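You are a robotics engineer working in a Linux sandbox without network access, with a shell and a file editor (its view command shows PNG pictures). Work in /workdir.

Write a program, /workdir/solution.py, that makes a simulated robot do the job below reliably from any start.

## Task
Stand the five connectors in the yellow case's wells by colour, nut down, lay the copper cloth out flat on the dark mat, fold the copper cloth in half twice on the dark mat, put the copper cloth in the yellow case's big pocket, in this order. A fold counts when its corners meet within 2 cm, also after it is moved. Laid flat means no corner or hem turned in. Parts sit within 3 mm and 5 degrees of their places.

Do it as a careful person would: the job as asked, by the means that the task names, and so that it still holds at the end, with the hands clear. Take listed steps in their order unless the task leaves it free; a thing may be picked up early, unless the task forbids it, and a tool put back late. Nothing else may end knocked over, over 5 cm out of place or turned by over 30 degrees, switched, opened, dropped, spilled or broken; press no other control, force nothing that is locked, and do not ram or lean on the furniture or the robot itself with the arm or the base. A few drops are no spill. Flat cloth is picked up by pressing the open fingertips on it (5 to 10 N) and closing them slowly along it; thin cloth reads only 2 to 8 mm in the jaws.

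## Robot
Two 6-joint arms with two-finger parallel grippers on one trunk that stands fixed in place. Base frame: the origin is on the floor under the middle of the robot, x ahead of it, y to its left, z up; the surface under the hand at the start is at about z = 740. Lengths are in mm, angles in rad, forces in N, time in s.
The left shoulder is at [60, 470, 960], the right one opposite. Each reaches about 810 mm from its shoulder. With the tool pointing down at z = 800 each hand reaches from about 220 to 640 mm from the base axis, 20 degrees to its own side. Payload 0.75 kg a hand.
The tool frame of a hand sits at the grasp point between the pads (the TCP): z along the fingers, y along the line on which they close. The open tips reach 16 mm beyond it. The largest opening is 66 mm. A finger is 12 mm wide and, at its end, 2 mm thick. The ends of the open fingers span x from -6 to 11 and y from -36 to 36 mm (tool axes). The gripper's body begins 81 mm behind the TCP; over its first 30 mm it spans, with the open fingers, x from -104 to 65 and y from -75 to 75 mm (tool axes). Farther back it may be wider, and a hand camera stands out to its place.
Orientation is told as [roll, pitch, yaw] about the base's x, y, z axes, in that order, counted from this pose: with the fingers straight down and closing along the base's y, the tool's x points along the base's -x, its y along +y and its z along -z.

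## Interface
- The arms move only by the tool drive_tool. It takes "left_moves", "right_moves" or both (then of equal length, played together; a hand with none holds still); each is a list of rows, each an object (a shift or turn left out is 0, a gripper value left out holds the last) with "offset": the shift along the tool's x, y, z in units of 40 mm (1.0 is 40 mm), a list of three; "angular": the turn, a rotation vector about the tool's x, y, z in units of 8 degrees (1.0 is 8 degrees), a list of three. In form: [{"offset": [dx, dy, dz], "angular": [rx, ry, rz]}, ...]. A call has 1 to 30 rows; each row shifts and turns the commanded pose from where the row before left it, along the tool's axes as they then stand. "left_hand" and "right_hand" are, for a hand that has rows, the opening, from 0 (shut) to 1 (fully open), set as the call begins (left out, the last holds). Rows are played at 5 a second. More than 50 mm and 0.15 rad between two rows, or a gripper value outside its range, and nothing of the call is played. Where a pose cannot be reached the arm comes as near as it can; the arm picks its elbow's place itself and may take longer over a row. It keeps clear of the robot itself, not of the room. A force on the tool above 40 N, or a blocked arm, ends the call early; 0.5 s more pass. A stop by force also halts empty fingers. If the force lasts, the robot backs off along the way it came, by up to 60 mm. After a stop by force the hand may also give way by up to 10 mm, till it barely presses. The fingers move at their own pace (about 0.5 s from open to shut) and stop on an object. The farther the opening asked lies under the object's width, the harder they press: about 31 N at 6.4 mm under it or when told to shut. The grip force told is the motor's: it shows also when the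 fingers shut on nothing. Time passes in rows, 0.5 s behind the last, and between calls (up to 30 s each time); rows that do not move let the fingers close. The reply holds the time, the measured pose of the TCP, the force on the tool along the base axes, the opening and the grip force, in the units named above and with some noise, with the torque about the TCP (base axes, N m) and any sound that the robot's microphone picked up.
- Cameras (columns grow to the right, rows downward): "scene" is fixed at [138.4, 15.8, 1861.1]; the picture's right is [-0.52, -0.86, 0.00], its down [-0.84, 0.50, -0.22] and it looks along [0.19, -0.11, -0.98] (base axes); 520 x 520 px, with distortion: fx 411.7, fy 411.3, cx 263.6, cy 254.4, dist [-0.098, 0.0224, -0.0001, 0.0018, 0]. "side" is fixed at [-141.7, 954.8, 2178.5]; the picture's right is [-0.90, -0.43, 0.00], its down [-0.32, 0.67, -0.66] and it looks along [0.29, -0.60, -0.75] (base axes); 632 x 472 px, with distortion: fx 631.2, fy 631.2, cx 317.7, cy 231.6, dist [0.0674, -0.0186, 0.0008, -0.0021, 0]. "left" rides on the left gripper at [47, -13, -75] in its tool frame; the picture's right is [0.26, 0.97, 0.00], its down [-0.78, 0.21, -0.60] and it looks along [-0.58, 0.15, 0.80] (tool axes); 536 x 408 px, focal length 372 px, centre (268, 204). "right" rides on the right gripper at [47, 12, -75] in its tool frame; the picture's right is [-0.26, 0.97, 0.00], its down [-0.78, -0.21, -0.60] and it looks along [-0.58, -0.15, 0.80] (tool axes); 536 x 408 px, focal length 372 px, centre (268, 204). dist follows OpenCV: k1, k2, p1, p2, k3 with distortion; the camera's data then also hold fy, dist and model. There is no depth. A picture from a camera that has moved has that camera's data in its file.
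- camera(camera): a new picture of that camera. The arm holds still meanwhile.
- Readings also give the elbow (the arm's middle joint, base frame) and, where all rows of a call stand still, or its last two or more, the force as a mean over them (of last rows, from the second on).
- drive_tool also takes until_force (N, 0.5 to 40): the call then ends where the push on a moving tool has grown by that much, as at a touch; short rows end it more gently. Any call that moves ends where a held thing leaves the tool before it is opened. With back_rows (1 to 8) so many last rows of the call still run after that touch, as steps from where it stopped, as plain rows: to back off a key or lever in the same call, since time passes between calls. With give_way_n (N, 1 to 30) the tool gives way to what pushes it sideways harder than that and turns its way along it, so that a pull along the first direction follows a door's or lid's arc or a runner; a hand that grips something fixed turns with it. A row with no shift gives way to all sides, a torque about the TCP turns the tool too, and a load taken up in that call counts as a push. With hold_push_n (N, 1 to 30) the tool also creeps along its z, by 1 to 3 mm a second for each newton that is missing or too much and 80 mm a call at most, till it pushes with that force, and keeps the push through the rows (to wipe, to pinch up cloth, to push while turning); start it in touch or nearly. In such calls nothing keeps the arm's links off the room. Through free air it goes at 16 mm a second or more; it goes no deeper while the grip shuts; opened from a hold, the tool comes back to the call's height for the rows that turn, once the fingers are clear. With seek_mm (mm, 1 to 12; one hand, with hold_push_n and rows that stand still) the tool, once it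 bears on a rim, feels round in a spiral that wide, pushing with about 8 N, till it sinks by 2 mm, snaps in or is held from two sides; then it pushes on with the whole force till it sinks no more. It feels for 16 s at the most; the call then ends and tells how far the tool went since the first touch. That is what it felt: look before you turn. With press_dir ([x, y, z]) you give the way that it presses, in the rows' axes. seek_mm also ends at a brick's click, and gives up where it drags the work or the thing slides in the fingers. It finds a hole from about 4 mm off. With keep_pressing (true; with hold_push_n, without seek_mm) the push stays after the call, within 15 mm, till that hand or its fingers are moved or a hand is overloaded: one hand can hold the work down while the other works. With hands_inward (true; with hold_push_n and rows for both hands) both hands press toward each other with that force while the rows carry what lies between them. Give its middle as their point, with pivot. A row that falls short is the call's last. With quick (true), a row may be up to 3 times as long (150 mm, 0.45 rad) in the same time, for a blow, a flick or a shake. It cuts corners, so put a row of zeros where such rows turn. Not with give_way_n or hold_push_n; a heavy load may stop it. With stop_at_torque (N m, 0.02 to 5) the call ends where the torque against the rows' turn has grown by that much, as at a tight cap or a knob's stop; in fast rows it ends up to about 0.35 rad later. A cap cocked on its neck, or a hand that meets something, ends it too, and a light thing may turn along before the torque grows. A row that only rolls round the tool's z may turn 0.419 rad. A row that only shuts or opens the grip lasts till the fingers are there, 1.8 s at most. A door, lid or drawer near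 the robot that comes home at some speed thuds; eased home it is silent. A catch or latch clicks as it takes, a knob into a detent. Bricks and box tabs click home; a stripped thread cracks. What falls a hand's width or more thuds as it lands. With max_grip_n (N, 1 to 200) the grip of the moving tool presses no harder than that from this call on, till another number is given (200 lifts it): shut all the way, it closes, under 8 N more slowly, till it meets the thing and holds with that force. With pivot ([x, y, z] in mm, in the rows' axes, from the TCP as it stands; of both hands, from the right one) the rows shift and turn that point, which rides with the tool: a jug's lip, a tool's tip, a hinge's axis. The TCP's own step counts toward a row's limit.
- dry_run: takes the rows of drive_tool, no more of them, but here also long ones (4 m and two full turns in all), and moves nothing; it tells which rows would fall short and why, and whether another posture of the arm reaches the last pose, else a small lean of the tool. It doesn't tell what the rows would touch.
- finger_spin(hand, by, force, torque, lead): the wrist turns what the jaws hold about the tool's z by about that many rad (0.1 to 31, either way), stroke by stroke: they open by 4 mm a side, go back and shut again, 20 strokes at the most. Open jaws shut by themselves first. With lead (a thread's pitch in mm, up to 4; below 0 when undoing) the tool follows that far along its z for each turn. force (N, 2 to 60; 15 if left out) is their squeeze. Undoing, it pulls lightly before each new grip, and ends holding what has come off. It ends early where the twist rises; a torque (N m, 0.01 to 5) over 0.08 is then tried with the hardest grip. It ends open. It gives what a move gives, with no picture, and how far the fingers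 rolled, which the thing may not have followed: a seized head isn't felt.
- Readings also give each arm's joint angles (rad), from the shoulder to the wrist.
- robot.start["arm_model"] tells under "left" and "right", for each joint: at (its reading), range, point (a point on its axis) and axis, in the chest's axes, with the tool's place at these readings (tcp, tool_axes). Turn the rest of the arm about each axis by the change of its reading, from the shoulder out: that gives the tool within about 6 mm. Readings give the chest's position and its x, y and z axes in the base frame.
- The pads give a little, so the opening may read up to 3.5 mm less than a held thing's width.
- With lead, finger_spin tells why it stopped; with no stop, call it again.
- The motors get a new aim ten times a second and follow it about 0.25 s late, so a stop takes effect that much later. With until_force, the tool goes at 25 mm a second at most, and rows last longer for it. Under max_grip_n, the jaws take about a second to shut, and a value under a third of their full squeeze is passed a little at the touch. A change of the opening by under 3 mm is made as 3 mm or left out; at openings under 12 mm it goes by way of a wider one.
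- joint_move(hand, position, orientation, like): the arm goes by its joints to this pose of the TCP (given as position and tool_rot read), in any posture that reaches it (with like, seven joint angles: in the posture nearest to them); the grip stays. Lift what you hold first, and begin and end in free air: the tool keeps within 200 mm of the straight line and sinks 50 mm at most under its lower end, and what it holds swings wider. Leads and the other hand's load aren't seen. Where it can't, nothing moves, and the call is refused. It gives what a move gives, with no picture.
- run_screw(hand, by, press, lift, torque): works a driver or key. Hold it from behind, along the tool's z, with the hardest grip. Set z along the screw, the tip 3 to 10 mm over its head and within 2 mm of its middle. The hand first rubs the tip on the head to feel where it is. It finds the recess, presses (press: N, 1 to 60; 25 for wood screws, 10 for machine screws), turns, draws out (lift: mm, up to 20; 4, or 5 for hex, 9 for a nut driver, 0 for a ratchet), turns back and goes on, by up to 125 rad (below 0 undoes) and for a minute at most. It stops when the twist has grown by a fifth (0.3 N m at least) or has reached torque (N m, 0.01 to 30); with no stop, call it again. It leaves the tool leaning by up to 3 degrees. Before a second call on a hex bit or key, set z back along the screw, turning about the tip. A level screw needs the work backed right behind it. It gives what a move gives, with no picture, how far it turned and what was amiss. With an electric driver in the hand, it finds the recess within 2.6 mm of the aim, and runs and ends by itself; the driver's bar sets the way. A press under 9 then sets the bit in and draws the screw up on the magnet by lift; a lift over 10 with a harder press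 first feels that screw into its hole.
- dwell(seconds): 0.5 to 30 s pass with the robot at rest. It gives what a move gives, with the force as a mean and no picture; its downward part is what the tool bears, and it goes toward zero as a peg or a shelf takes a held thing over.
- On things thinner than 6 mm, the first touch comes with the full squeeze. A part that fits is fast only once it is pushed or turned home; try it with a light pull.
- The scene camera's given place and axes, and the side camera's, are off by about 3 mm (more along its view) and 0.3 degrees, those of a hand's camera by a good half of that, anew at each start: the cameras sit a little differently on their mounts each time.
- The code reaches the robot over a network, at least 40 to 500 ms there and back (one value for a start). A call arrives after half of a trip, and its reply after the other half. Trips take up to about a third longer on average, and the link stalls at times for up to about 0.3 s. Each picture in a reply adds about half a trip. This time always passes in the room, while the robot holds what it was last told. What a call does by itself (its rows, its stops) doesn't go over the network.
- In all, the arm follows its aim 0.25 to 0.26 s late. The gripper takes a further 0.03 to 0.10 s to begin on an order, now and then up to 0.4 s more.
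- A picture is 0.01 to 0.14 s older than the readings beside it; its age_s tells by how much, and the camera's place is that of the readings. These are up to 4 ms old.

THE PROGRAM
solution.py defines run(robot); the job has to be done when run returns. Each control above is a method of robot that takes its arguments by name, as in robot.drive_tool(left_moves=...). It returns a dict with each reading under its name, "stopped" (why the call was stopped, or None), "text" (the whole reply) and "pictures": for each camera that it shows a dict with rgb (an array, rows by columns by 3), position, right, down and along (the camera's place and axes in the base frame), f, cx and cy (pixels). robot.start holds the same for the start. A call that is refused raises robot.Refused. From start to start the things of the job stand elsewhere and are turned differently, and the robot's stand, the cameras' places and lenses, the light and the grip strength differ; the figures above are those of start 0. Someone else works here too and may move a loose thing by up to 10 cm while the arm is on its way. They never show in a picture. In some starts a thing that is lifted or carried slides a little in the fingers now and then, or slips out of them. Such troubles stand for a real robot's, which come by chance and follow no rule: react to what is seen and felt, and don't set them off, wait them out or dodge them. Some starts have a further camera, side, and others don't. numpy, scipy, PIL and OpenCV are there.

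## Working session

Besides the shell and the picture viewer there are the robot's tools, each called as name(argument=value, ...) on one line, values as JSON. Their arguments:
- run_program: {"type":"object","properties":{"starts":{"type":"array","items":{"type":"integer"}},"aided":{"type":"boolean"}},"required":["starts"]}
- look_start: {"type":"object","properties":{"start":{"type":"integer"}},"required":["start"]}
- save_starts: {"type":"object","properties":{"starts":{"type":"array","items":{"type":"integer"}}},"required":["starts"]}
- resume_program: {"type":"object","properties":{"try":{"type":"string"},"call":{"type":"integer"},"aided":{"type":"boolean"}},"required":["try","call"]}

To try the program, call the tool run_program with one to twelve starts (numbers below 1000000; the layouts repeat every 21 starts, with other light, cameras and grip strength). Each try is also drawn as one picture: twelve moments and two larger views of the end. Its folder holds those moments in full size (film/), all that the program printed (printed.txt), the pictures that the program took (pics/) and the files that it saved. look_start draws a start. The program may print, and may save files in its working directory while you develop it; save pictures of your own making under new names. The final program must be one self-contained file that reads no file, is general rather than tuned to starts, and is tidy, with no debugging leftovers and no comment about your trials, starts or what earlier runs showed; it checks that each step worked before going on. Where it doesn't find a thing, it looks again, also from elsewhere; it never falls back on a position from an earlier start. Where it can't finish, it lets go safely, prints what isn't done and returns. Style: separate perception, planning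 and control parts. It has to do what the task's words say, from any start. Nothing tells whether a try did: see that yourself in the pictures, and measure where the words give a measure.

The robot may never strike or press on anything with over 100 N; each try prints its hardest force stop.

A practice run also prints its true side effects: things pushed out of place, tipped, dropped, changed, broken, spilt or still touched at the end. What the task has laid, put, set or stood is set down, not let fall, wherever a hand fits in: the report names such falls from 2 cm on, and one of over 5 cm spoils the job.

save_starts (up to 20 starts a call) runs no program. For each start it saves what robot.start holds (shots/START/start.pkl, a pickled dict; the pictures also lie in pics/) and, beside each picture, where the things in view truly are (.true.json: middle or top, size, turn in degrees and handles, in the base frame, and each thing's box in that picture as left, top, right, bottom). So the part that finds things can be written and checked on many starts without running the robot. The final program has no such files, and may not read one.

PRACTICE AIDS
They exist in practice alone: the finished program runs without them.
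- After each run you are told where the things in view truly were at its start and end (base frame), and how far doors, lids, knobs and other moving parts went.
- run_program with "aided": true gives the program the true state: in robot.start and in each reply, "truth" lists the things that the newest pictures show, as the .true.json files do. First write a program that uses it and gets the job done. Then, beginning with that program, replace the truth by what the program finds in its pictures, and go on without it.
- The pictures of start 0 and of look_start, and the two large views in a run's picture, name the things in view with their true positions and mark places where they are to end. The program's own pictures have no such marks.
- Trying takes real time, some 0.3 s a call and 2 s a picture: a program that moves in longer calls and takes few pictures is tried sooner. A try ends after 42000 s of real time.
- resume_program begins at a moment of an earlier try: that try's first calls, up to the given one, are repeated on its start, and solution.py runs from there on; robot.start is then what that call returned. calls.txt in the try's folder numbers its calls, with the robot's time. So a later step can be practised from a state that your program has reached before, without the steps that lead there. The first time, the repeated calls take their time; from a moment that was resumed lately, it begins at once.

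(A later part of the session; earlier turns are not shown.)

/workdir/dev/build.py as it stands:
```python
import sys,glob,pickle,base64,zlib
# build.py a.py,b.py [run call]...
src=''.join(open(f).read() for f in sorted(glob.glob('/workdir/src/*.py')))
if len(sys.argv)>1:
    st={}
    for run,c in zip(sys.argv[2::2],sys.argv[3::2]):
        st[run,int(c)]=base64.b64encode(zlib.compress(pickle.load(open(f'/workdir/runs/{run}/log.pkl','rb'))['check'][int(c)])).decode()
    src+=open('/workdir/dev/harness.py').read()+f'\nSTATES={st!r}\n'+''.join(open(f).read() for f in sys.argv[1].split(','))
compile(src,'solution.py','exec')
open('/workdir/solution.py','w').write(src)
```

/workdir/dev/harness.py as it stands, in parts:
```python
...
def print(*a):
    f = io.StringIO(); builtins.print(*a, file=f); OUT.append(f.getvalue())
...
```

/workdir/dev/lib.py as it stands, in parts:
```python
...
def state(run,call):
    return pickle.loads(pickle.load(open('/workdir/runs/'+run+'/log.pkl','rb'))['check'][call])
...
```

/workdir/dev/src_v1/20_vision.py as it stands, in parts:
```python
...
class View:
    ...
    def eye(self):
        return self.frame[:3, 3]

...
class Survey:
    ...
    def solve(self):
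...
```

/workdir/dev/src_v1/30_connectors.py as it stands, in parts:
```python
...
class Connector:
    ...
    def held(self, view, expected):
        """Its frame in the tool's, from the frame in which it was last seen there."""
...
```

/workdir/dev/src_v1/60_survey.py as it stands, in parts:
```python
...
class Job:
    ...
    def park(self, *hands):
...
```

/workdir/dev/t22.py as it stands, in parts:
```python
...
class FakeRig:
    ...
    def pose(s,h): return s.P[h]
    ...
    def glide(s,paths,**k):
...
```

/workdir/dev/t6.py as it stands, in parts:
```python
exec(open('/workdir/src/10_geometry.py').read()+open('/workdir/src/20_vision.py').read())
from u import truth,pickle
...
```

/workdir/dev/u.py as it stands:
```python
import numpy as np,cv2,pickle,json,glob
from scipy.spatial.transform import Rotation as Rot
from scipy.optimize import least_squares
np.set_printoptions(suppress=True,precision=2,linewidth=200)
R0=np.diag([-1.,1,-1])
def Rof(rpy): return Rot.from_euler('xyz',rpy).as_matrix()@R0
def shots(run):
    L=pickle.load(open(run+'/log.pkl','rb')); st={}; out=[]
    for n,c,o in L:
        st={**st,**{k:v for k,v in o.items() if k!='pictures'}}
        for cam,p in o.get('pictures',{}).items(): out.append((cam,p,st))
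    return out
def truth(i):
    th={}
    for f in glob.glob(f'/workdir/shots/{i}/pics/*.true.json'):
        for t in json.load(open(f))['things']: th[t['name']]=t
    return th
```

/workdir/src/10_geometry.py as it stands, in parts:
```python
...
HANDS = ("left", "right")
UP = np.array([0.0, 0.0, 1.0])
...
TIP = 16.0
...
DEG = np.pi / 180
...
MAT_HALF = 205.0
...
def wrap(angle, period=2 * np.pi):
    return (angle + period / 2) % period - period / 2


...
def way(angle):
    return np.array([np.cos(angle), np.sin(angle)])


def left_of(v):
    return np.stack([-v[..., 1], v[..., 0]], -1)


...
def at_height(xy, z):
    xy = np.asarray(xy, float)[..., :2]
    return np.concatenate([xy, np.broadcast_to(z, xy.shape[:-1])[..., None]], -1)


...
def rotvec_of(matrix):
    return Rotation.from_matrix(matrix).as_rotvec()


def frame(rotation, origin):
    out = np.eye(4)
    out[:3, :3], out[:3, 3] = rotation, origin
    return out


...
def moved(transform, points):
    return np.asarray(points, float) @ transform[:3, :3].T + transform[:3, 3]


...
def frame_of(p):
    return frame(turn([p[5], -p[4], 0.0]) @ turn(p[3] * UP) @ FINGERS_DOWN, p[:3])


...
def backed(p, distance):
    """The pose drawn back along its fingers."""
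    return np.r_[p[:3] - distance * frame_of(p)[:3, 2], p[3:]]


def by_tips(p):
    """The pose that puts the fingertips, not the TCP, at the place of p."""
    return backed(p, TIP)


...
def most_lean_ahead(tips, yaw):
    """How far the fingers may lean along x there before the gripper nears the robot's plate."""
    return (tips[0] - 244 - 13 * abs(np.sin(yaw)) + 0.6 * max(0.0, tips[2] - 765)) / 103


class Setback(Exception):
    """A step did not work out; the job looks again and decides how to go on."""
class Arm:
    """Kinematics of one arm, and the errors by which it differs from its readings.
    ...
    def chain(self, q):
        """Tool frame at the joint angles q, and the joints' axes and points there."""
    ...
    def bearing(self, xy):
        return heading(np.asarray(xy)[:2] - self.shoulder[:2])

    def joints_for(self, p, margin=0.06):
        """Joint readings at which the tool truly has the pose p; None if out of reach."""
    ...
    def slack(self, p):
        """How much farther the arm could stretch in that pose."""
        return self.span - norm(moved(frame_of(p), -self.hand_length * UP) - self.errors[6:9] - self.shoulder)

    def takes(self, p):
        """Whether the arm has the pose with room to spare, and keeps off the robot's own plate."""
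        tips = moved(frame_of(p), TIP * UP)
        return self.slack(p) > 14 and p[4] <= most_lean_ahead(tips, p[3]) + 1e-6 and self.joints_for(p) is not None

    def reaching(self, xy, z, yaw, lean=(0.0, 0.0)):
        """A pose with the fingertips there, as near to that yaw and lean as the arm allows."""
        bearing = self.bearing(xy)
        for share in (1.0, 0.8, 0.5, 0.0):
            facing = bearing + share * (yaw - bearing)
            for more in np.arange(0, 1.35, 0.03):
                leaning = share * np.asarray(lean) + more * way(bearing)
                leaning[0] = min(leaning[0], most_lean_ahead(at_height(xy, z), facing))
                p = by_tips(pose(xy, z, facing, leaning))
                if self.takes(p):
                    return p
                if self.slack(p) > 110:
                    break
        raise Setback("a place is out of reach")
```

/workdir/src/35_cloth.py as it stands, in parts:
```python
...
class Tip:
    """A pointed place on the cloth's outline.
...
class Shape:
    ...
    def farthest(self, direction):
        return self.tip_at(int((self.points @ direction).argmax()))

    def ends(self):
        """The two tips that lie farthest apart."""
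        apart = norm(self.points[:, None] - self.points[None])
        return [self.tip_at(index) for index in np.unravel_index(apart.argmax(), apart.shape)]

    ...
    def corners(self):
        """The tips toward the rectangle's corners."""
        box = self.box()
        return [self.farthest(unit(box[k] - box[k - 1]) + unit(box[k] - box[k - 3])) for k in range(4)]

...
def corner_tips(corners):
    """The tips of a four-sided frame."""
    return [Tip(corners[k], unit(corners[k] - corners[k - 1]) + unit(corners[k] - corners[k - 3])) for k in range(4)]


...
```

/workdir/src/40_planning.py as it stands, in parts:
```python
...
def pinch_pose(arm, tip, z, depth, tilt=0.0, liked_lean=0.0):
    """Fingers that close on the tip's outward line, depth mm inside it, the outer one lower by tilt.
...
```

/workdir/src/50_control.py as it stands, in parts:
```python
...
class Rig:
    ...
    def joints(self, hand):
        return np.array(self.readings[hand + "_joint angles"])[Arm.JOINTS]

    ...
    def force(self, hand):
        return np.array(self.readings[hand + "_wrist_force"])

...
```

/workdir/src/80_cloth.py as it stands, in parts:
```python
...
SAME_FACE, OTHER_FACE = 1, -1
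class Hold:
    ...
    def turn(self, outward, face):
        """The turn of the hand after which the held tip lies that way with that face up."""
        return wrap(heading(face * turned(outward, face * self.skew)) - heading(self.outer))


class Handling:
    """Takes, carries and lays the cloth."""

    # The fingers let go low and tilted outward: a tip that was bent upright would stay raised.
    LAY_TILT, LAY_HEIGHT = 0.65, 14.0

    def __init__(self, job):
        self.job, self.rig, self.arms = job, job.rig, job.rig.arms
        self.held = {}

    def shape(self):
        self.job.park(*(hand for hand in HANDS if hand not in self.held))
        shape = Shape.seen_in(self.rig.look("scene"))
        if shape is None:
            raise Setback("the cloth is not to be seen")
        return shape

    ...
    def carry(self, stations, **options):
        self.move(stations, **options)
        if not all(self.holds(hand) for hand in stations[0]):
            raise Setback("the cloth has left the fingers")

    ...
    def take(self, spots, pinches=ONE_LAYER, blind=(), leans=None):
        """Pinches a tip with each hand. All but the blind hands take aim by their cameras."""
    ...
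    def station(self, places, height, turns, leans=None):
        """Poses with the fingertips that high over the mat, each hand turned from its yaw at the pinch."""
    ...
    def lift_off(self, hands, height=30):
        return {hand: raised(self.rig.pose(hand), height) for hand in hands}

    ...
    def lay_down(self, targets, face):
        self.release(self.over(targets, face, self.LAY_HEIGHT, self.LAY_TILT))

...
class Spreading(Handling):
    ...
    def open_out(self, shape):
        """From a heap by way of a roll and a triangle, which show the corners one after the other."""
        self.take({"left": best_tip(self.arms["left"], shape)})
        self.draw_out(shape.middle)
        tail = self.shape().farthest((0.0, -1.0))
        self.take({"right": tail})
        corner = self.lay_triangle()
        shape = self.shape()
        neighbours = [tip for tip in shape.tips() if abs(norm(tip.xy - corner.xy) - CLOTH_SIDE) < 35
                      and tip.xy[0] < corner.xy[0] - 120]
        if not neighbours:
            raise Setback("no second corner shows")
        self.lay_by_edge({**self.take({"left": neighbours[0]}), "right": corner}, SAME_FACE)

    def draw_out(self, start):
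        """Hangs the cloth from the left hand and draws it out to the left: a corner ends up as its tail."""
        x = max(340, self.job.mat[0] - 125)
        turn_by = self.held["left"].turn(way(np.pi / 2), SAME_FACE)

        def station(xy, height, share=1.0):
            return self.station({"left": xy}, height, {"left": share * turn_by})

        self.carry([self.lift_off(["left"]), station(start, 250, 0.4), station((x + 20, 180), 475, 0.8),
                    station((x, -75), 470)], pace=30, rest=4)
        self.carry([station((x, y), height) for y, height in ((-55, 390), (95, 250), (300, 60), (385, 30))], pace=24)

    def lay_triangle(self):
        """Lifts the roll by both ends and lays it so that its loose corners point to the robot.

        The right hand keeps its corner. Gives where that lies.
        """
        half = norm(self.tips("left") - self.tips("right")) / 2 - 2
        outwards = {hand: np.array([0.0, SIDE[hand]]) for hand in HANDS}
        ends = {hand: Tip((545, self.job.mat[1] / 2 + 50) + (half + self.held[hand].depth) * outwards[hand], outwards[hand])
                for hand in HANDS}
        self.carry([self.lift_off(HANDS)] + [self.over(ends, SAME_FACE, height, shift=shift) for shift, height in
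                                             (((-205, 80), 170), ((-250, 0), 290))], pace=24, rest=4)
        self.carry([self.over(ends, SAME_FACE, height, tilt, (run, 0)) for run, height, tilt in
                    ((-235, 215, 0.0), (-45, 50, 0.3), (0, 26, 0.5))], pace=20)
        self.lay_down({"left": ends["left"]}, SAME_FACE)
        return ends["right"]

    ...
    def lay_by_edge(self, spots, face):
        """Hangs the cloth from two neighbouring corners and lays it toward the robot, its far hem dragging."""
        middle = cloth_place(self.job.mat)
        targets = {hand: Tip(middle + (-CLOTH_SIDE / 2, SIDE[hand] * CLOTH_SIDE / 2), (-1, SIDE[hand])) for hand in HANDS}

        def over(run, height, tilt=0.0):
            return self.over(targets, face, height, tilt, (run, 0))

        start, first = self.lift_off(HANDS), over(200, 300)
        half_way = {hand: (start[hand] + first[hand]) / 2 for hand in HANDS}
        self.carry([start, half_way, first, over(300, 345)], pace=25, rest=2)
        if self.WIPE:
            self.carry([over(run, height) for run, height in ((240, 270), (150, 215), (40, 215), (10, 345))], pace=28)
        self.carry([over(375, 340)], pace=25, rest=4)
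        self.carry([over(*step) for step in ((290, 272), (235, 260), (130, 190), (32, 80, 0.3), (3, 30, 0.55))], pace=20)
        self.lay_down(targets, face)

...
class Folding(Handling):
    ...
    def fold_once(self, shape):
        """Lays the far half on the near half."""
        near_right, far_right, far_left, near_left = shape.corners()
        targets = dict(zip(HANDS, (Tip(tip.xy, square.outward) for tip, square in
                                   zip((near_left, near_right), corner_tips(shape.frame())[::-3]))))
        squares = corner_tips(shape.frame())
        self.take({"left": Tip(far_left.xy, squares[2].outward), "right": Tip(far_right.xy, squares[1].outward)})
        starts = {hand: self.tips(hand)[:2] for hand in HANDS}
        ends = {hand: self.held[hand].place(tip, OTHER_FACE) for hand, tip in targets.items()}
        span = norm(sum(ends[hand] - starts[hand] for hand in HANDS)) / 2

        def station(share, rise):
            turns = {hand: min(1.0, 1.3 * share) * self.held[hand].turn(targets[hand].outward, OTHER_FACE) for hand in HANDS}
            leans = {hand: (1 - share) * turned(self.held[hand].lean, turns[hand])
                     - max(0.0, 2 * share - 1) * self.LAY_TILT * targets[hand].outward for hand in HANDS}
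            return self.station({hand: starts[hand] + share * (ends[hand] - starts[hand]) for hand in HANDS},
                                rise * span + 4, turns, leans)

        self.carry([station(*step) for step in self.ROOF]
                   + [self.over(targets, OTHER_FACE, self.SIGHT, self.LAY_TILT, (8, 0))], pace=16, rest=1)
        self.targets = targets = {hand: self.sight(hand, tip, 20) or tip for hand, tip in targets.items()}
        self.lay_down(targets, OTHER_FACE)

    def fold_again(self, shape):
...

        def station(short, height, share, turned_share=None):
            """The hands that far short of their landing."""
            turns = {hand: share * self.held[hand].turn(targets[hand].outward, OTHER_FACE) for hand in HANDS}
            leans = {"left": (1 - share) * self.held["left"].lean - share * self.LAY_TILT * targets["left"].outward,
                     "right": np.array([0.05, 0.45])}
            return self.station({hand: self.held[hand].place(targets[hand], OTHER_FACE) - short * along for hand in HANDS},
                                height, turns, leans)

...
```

```bash
cd /workdir/dev; python3 - <<'E'
from lib import *
rd=state('046_start5',60)['rig']['readings']; a=Arm(rd['arm_model']['left'],np.array(rd['chest position'])); print(a.limits.T, a.hand_length,a.span)
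import inspect
src=inspect.getsource(Arm.joints_for) if 0 else None
def ik(p):
    goal=frame_of(p); wrist=goal[:3,3]-a.hand_length*goal[:3,2]; b=a.bearing(wrist)
    q=np.array([b*a.axes[0,2],.1,1.7,0,1.2,wrap(b-p[3])*a.roll_sign])
    for _ in range(80):
        now,axes,pts=a.chain(q); miss=np.r_[(goal[:3,3]-now[:3,3])/300,rotvec_of(goal[:3,:3]@now[:3,:3].T)]
        J=np.vstack([np.cross(axes,now[:3,3]-pts).T/300,axes.T]); s=np.linalg.solve(J.T@J+1e-5*np.eye(6),J.T@miss); q=q+s*min(1,.3/np.abs(s).max())
    return q
for xy in ((305,141),(305,90),(305,190),(314,13),(545,220)):
  for yaw in (-135,45):
    for t in (0,.3,.45,.55,.65):
        d=way(-45*DEG) if xy[0]<500 else way(-90*DEG)
        p=by_tips(pose(xy,756,yaw*DEG,t*d)); print(xy,yaw,t,ik(p),a.joints_for(p) is not None)
    break
E
```

```text
[[-3.05 -1.82  0.03 -3.05 -1.83 -3.05]
 [ 3.05  1.22  3.11  3.05  2.2   3.05]] 199.76521218670678 605.8228759962658
(305, 141) -135 0 [ 0.93  0.53  1.85 -0.    0.76 -1.43] True
(305, 141) -135 0.3 [ 0.96  0.42  2.12 -0.17  0.31 -1.25] True
(305, 141) -135 0.45 [ 0.97  0.4   2.23 -0.92  0.1  -0.48] False
(305, 141) -135 0.55 [ 0.99  0.41  2.3  -2.37  0.15  0.97] False
(305, 141) -135 0.65 [ 1.    0.42  2.36 -2.71  0.31  1.33] False
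(305, 90) -135 0 [ 1.    0.63  1.65 -0.    0.86 -1.36] True
(305, 90) -135 0.3 [ 1.03  0.51  1.94 -0.19  0.41 -1.16] True
(305, 90) -135 0.45 [ 1.05  0.48  2.06 -0.62  0.2  -0.71] True
(305, 90) -135 0.55 [ 1.07  0.48  2.13 -1.59  0.15  0.26] True
(305, 90) -135 0.65 [ 1.08  0.49  2.2  -2.33  0.25  1.01] True
(305, 190) -135 0 [ 0.85  0.45  2.01 -0.    0.68 -1.5 ] True
(305, 190) -135 0.3 [ 0.87  0.35  2.27 -0.11  0.23 -1.39] True
(305, 190) -135 0.45 [ 0.87  0.34  2.38  1.02 -0.05 -2.51] False
(305, 190) -135 0.55 [ 0.88  0.35  2.45  0.25 -0.21 -1.73] False
(305, 190) -135 0.65 [ 0.89  0.37  2.51  0.17 -0.39 -1.64] False
(314, 13) -135 0 [ 1.06  0.83  1.25 -0.    1.06 -1.29] True
(314, 13) -135 0.3 [ 1.1   0.67  1.6  -0.17  0.58 -1.13] True
(314, 13) -135 0.45 [ 1.12  0.63  1.74 -0.42  0.37 -0.87] True
(314, 13) -135 0.55 [ 1.14  0.62  1.82 -0.81  0.25 -0.47] True
(314, 13) -135 0.65 [ 1.15  0.62  1.89 -1.51  0.22  0.24] True
(545, 220) -135 0 [ 0.48  0.91  1.09 -0.    1.14 -1.88] True
(545, 220) -135 0.3 [ 0.37  0.84  1.28  0.35  0.95 -2.18] True
(545, 220) -135 0.45 [ 0.31  0.83  1.34  0.55  0.91 -2.38] True
(545, 220) -135 0.55 [ 0.28  0.83  1.37  0.69  0.9  -2.51] True
(545, 220) -135 0.65 [ 0.24  0.85  1.39  0.83  0.92 -2.65] True
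```

```bash
cd /workdir/dev; cat > e33.py <<'E'
def experiment(job):
    rig=job.rig; job.park('right'); a=rig.arms['left']; xy=(305,141); b=a.bearing(xy)
    def P(t,off,z=800): return by_tips(pose(xy,z,-135*DEG,t*way(b)+off*left_of(way(b))))
    rig.glide({'left':[P(0,0,900),P(0,0)]},pace=45)
    for off in (0,.02,-.05,.1):
        rig.glide({'left':[P(.2,off)]},pace=20); print('off',off,rig.joints('left'))
        for t in (.4,.45,.5,.7):
            if off in (.02,.1) and t<.7: continue
            s=rig.glide({'left':[P(t,off)]},pace=20); print('  ',t,s,rig.joints('left'),rig.pose('left')-P(t,off),rig.readings['clock'])
        s=rig.glide({'left':[P(.7,off,757)]},pace=20); print('   low',s,rig.joints('left'),rig.pose('left')-P(.7,off,757),rig.force('left'))
        s=rig.glide({'left':[backed(P(.7,off,757),40),P(.7,off,830),P(0,0,830)]},pace=25); print('   back',s,rig.joints('left'),rig.readings['clock'])
E
python3 build.py e33.py
```

```text
(no output)
```

run_program(starts=[5], aided=true)

```text
start 5: the program ran to its end; ended at 34 s after 24 calls; force stops 1, the hardest at 43 N; side effects: none; picture: runs/049_start5/film.png
truly, at the start (base frame, mm): red attenuator middle [241.0, -361.0, 768.0], turned -16.0 degrees; orange attenuator middle [259.0, -409.0, 768.0], turned -100.0 degrees; blue attenuator middle [241.0, -274.0, 768.0], turned -85.0 degrees; white finned load middle [241.0, -494.0, 769.0], turned 85.0 degrees; green stub aerial middle [238.0, -315.0, 780.0], turned -85.0 degrees; copper cloth middle [439.0, 307.0, 761.0], its own corners [[519.0, 359.0, 741.0], [435.0, 323.0, 741.0], [351.0, 230.0, 741.0], [489.0, 298.0, 741.0]], 19% lying open; dark mat top [430.0, -30.0, 742.0], turned -90.0 degrees; yellow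 case's big pocket top [465.0, -375.0, 744.0], turned -90.0 degrees; yellow case middle [435.0, -375.0, 757.0], turned -90.0 degrees; leaflet middle [751.0, -135.0, 873.0], turned -89.0 degrees
truly, at the end (base frame, mm): red attenuator middle [241.0, -361.0, 768.0], turned -16.0 degrees; orange attenuator middle [259.0, -409.0, 768.0], turned -100.0 degrees; blue attenuator middle [241.0, -274.0, 768.0], turned -85.0 degrees; white finned load middle [241.0, -494.0, 769.0], turned 85.0 degrees; green stub aerial middle [238.0, -315.0, 780.0], turned -85.0 degrees; copper cloth middle [439.0, 307.0, 761.0], its own corners [[519.0, 359.0, 741.0], [435.0, 323.0, 741.0], [351.0, 230.0, 741.0], [489.0, 298.0, 741.0]], 19% lying open; dark mat top [430.0, -30.0, 742.0], turned -90.0 degrees; yellow case's big pocket top [465.0, -375.0, 744.0], turned -90.0 degrees
```

```bash
cd /workdir/runs; R=$(ls | tail -1); echo $R; cat $R/log.txt | cut -c1-260
```

```text
049_start5
off 0 [ 0.93  0.35  2.01  0.    0.59 -1.43]
   0.4 None [ 0.93  0.28  2.19 -0.    0.28 -1.43] [ 0.02 -0.5  -1.24 -0.01 -0.    0.01] 9.8
   0.45 None [ 0.93  0.27  2.23  0.02  0.19 -1.45] [ 0.26 -0.68 -1.41 -0.01 -0.   -0.  ] 10.8
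   0.5 None [ 0.93  0.26  2.27  0.06  0.11 -1.49] [-0.12 -0.65 -0.54 -0.01 -0.   -0.  ] 11.6
   0.7 None [ 0.93  0.26  2.41 -0.   -0.24 -1.42] [ 1.56 -1.57  3.86  0.    0.01 -0.01] 12.8
  [8] stopped: stopped in row 3 (left hand): the force on the tool passed its limit at 43 N (the readings are from after the stop); the commanded pose is now the measured one
  [8] text: ['stops so far: 1, the hardest at 43 N', 'stopped in row 3 (left hand): the force on the tool passed its limit at 43 N (the readings are from after the stop); the commanded pose is now the measured one']
   low stopped in row 3 (left hand): the force on the tool passed its limit at 43 N (the readings are from after the stop); the commanded pose is now the measured one [ 0.93  0.39  2.42  0.01 -0.39 -1.44] [ 1.36 -0.27 13.96  0.    0.02 -0.02] [-3.3  3.8  9.5]
  [9] text: ['stops so far: 1, the hardest at 43 N']
   back None [ 0.93  0.36  1.83  0.    0.95 -1.43] 17.0
  [10] text: ['stops so far: 1, the hardest at 43 N']
off 0.02 [ 0.94  0.36  2.01 -0.04  0.59 -1.38]
  [11] text: ["left hand out of reach, approached as far as the arm can: row 4 (row 4: the arm can't take that pose from this posture; short by 2.0 mm and 0.122 rad)", 'stops so far: 1, the hardest at 43 N']
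   0.7 out of reach [ 0.94  0.28  2.29 -0.49  0.05 -0.93] [ 2.99 -2.49 -4.23  0.   -0.1   0.14] 19.6
  [12] text: ["left hand out of reach, approached as far as the arm can: row 1 (row 1: the arm can't take that pose from this posture; short by 19.0 mm and 0.087 rad)", 'stops so far: 1, the hardest at 43 N']
   low out of reach [ 0.94  0.28  2.29 -0.55  0.05 -0.87] [ 2.99 -2.19 38.77  0.01 -0.1   0.13] [ 1.1 -0.8 -1.3]
  [13] text: ["left hand out of reach, approached as far as the arm can: row 1 (row 1: the arm can't take that pose from this posture; short by 14.0 mm and 0.087 rad)", 'stops so far: 1, the hardest at 43 N']
   back out of reach [ 0.94  0.28  2.29 -0.59  0.05 -0.82] 21.2
  [14] text: ["left hand out of reach, approached as far as the arm can: row 1 (row 1: the arm can't take that pose from this posture; short by 3.0 mm and 0.105 rad)", 'stops so far: 1, the hardest at 43 N']
off -0.05 [ 0.94  0.28  2.3  -0.6   0.04 -0.82]
  [15] text: ["left hand out of reach, approached as far as the arm can: row 1 (row 1: the arm can't take that pose from this posture; short by 4.0 mm and 0.07 rad)", 'stops so far: 1, the hardest at 43 N']
   0.4 out of reach [ 0.94  0.28  2.3  -0.56  0.04 -0.85] [-2.3   2.44 -8.02  0.01  0.13 -0.06] 22.9
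  [16] text: ["left hand out of reach, approached as far as the arm can: row 1 (row 1: the arm can't take that pose from this posture; short by 8.0 mm and 0.105 rad)", 'stops so far: 1, the hardest at 43 N']
   0.45 out of reach [ 0.94  0.28  2.3  -0.55  0.05 -0.87] [-2.07  1.86 -7.69  0.01  0.1  -0.02] 23.7
  [17] text: ["left hand out of reach, approached as far as the arm can: row 1 (row 1: the arm can't take that pose from this posture; short by 7.0 mm and 0.07 rad)", 'stops so far: 1, the hardest at 43 N']
   0.5 out of reach [ 0.94  0.27  2.3  -0.47  0.04 -0.95] [-1.84  1.19 -6.22  0.01  0.07  0.02] 24.7
  [18] text: ['stops so far: 1, the hardest at 43 N']
   0.7 None [ 0.9   0.27  2.4  -0.29 -0.24 -1.16] [-2.04 -2.7   0.88 -0.01 -0.01 -0.  ] 25.8
  [19] text: ['stops so far: 1, the hardest at 43 N']
   low None [ 0.9   0.39  2.41 -0.18 -0.38 -1.27] [-0.44 -2.3  13.78 -0.01  0.01 -0.02] [-12.1  16.4  30.5]
  [20] text: ["left hand out of reach, approached as far as the arm can: row 5 (row 5: the arm can't take that pose from this posture; short by 1.0 mm and 0.087 rad)", 'stops so far: 1, the hardest at 43 N']
   back out of reach [ 0.9   0.17  2.39 -0.74 -0.09 -0.69] 28.9
  [21] text: ["left hand out of reach, approached as far as the arm can: row 1 (row 1: the arm can't take that pose from this posture; short by 5.0 mm and 0.105 rad)", 'stops so far: 1, the hardest at 43 N']
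off 0.1 [ 0.9   0.17  2.38 -0.88 -0.07 -0.55]
  [22] text: ["left hand out of reach, approached as far as the arm can: row 1 (row 1: the arm can't take that pose from this posture; short by 11.0 mm and 0.07 rad)", 'stops so far: 1, the hardest at 43 N']
   0.7 out of reach [ 0.91  0.17  2.38 -0.81 -0.06 -0.62] [-0.08  4.53 25.24  0.01 -0.14 -0.03] 30.6
  [23] text: ['stops so far: 1, the hardest at 43 N']
   low None [ 1.    0.4   2.39  0.34 -0.39 -1.73] [ 2.22 -8.17 13.34 -0.01  0.01 -0.03] [-6.5  8.2 19.1]
  [24] text: ['left hand out of reach, approached as far as the arm can: row 6 (row 6: joint 6 at its end (1 is at the shoulder); short by 3.0 mm and 0.122 rad)', 'stops so far: 1, the hardest at 43 N']
   back out of reach [ 1.    0.17  2.35  1.66 -0.13 -3.04] 34.4
```

```bash
cd /workdir; python3 - <<'E'
import glob,json
for s in range(21):
    fs=glob.glob('shots/%d/pics/*scene*.true.json'%s)
    if not fs: continue
    T=json.load(open(fs[0])); T=T if isinstance(T,list) else T.get('things',T)
    out=[]
    for t in T:
        if any(k in t['name'] for k in('attenuator','load','aerial','case','cloth')): continue
        out.append('%s %s %s'%(t['name'][:12],[round(v) for v in t.get('middle',t.get('top'))],'' if 'mat' in t['name'] else ([round(v) for v in t.get('size',[])],t.get('turn',t.get('turned')))))
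    print(s,*out)
E
```

```text
Traceback (most recent call last):
  File "<stdin>", line 9, in <module>
TypeError: 'NoneType' object is not iterable
```

View /workdir/runs/049_start5/film.png

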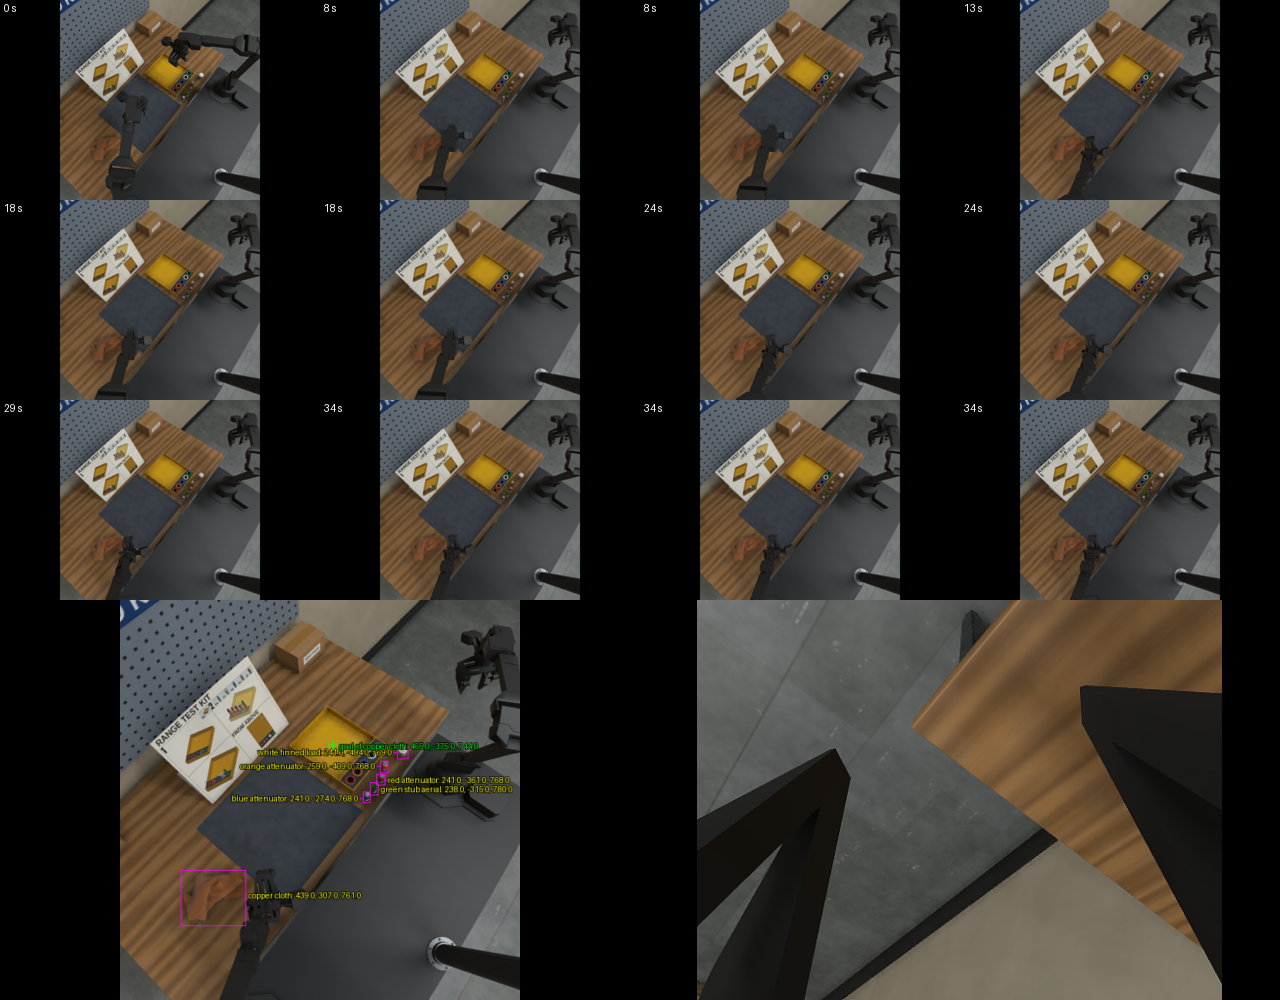

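```bash
cd /workdir; python3 - <<'E'
p='/workdir/src/10_geometry.py'; s=open(p).read()
old=s[s.index("    def takes(self, p):"):]
new='''    def takes(self, p):
        """Whether the arm has the pose with room to spare, off the robot's own plate and with the wrist bent."""
        tips = moved(frame_of(p), TIP * UP)
        if self.slack(p) < 14 or p[4] > most_lean_ahead(tips, p[3]) + 1e-6:
            return False
        q = self.joints_for(p)
        return q is not None and q[4] > 0.22 and abs(q[3]) < 1.5

    def reaching(self, xy, z, yaw, lean=(0.0, 0.0)):
        """A pose with the fingertips there, as near to that yaw and lean as the arm allows."""
        bearing = self.bearing(xy)
        for turn_share, lean_share in itertools.product((1.0, 0.8, 0.5, 0.0), np.linspace(1, 0, 13)):
            facing = bearing + turn_share * (yaw - bearing)
            for more in np.arange(0, 1.35, 0.03):
                leaning = lean_share * np.asarray(lean) + more * way(bearing)
                leaning[0] = min(leaning[0], most_lean_ahead(at_height(xy, z), facing))
                p = by_tips(pose(xy, z, facing, leaning))
                if self.takes(p):
                    return p
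                if self.slack(p) > 60:
                    break
        raise Setback("a place is out of reach")
'''
open(p,'w').write(s.replace(old,new))
p='/workdir/src/80_cloth.py'; s=open(p).read()
s=s.replace("LAY_TILT, LAY_HEIGHT = 0.65, 14.0","LAY_TILT, LAY_HEIGHT = 0.6, 17.0")
s=s.replace('''        self.draw_out(shape.middle)
''','''        face = min((SAME_FACE, OTHER_FACE), key=lambda face: abs(self.held["left"].yaw + self.held["left"].turn(way(np.pi / 2), face)))
        self.draw_out(shape.middle, face)
''')
s=s.replace("def draw_out(self, start):","def draw_out(self, start, face):").replace('turn_by = self.held["left"].turn(way(np.pi / 2), SAME_FACE)','turn_by = self.held["left"].turn(way(np.pi / 2), face)')
s=s.replace("corner = self.lay_triangle()","corner = self.lay_triangle({\"left\": face, \"right\": SAME_FACE})").replace("def lay_triangle(self):","def lay_triangle(self, faces):")
s=s.replace('''        self.carry([self.lift_off(HANDS)] + [self.over(ends, SAME_FACE, height, shift=shift) for shift, height in
                                             (((-205, 80), 170), ((-250, 0), 290))], pace=24, rest=4)
        self.carry([self.over(ends, SAME_FACE, height, tilt, (run, 0)) for run, height, tilt in
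                    ((-235, 215, 0.0), (-45, 50, 0.3), (0, 26, 0.5))], pace=20)
        self.lay_down({"left": ends["left"]}, SAME_FACE)
''','''
        def over(shift, height, tilt=0.0):
            return {hand: self.over({hand: ends[hand]}, faces[hand], height, tilt, shift)[hand] for hand in HANDS}

        self.carry([self.lift_off(HANDS), over((-205, 80), 170), over((-250, 0), 290)], pace=24, rest=4)
        self.carry([over((-235, 0), 215), over((-45, 0), 50, 0.3), over((0, 0), 26, 0.5)], pace=20)
        self.lay_down({"left": ends["left"]}, faces["left"])
''')
s=s.replace('''        self.carry([over(375, 340)], pace=25, rest=4)
        self.carry([over(*step) for step in ((290, 272), (235, 260), (130, 190), (32, 80, 0.3), (3, 30, 0.55))], pace=20)
''','''        farthest = min(370, self.job.mat[0] + MAT_HALF - targets["left"].xy[0] - 18)
        self.carry([over(farthest, 340)], pace=25, rest=4)
        self.carry([over(*step) for step in ((farthest - 35, 285), (235, 262), (130, 190), (32, 80, 0.2), (4, 34, 0.45))], pace=20)
''')
s=s.replace('''"right": np.array([0.05, 0.45])}''','''"right": (1 - share) * self.held["right"].lean + share * np.array([0.0, 0.3])}''')
s=s.replace("def station(short, height, share, turned_share=None):","def station(short, height, share):")
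s=s.replace('''        near_right, far_right, far_left, near_left = shape.corners()
        targets = dict(zip(HANDS, (Tip(tip.xy, square.outward) for tip, square in
                                   zip((near_left, near_right), corner_tips(shape.frame())[::-3]))))
        squares = corner_tips(shape.frame())
        self.take({"left": Tip(far_left.xy, squares[2].outward), "right": Tip(far_right.xy, squares[1].outward)})
''','''        near_right, far_right, far_left, near_left = (Tip(shape.farthest(tip.outward).xy, tip.outward)
                                                      for tip in corner_tips(shape.frame()))
        targets = {"left": near_left, "right": near_right}
        self.take({"left": far_left, "right": far_right})
''')
open(p,'w').write(s)
E
cd dev; python3 t22.py F2-80 F220 | cut -c1-170 | awk 'NR<4 || !/^ /|| /r.:/'; python3 - <<'E'
from lib import *
rd=state('046_start5',60)['rig']['readings']; a=Arm(rd['arm_model']['left'],np.array(rd['chest position']))
for y in (-170,-190,-200,-210,-220):
    p=pinch_pose(a,Tip((300,y),(-1,-1)),745,17,.08,.24); print(y,p)
E
```

```text
(430, -30) 0 F1 room (57, (5, 5)) bad 0 jump 26 posts 69
(430, -30) 0 F2 room (34, (3, 7)) bad 0 jump 40 posts 45
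(430, -30) 0 W room (691, (3, 2)) bad 0 jump 23 posts 70
(430, -30) 0 L room (62, (5, 5)) bad 0 jump 26 posts 67
(430, -30) 0 O room (131, (5, 7)) bad 0 jump 40 posts 48
(480, -80) 3 F1 room (59, (5, 5)) bad 0 jump 26 posts 63
SETBACK a corner is out of reach
(480, -80) 3 W room (691, (3, 2)) bad 0 jump 23 posts 71
(480, -80) 3 L room (68, (5, 5)) bad 0 jump 26 posts 62
(480, -80) 3 O room (131, (5, 7)) bad 0 jump 40 posts 48
(480, 20) -3 F1 room (59, (5, 5)) bad 0 jump 26 posts 65
(480, 20) -3 F2 room (7, (5, 7)) bad 0 jump 36 posts 63
     ((26,(5,7)),0,27,106,{'l':([280,-105,126],[-48,13,-7]),'r':([441,-113,126],[20,-11,1])})
     ((53,(5,7)),0,2,109,{'l':([284,-106,41],[-48,13,-7]),'r':([438,-113,42],[20,-11,1])})
     ((48,(5,7)),0,0,97,{'l':([287,-108,30],[-48,13,-7]),'r':([435,-113,30],[20,-11,1])})
     ((45,(5,7)),0,0,88,{'l':([289,-109,20],[-48,13,-7]),'r':([433,-112,20],[20,-11,1])})
     ((39,(5,7)),0,0,80,{'l':([293,-111,13],[-48,13,-7]),'r':([430,-112,12],[20,-11,1])})
     ((39,(5,7)),0,0,71,{'l':([293,-111,4],[-48,13,-7]),'r':([430,-112,3],[20,-11,1])})
     ((39,(5,7)),0,0,66,{'l':([293,-111,-1],[-48,13,-7]),'r':([430,-112,-2],[20,-11,1])})
     ((26,(5,7)),0,5,70,{'l':([306,-100,20],[-48,13,-7]),'r':([424,-96,20],[20,-11,1])})
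     ((7,(5,7)),0,1,93,{'l':([309,-88,69],[-39,14,-9]),'r':([422,-105,69],[15,-10,3])})
     ((9,(5,7)),0,3,98,{'l':([305,-176,139],[-30,21,-27]),'r':([417,-193,139],[11,-9,4])})
     ((27,(5,2)),0,4,104,{'l':([308,-105,124],[6,19,-18]),'r':([421,-122,124],[-8,-5,11])})
     ((36,(5,2)),0,5,118,{'l':([311,-49,87],[33,22,-24]),'r':([424,-66,87],[-21,-1,16])})
     ((38,(3,7)),0,5,80,{'l':([314,6,47],[42,23,-26]),'r':([427,-11,47],[-26,0,17])})
     ((32,(3,7)),0,1,72,{'l':([315,28,34],[42,21,-23]),'r':([428,11,34],[-26,0,17])})
     ((27,(3,7)),0,2,73,{'l':([316,36,32],[42,19,-21]),'r':([428,19,32],[-26,0,17])})
     ((612,(3,2)),0,2,97,{'r':([428,19,31],[-26,4,5])})
     ((613,(3,2)),0,0,98,{'r':([428,19,21],[-26,4,5])})
     ((598,(3,2)),0,1,90,{'r':([446,55,27],[-26,10,14])})
     ((582,(3,2)),0,1,96,{'r':([446,55,77],[-26,10,14])})
(480, 20) -3 W room (667, (3, 2)) bad 0 jump 24 posts 52
(480, 20) -3 L room (65, (5, 5)) bad 0 jump 26 posts 63
(480, 20) -3 O room (131, (5, 7)) bad 0 jump 40 posts 48
-170 [ 309.03 -156.69  761.55   -0.79    0.48   -0.37]
-190 [ 307.85 -175.17  760.75   -0.83    0.57   -0.5 ]
-200 [ 308.24 -184.66  760.75   -0.95    0.5    -0.57]
-210 [ 309.03 -193.93  760.75   -1.17    0.37   -0.66]
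-220 None
```

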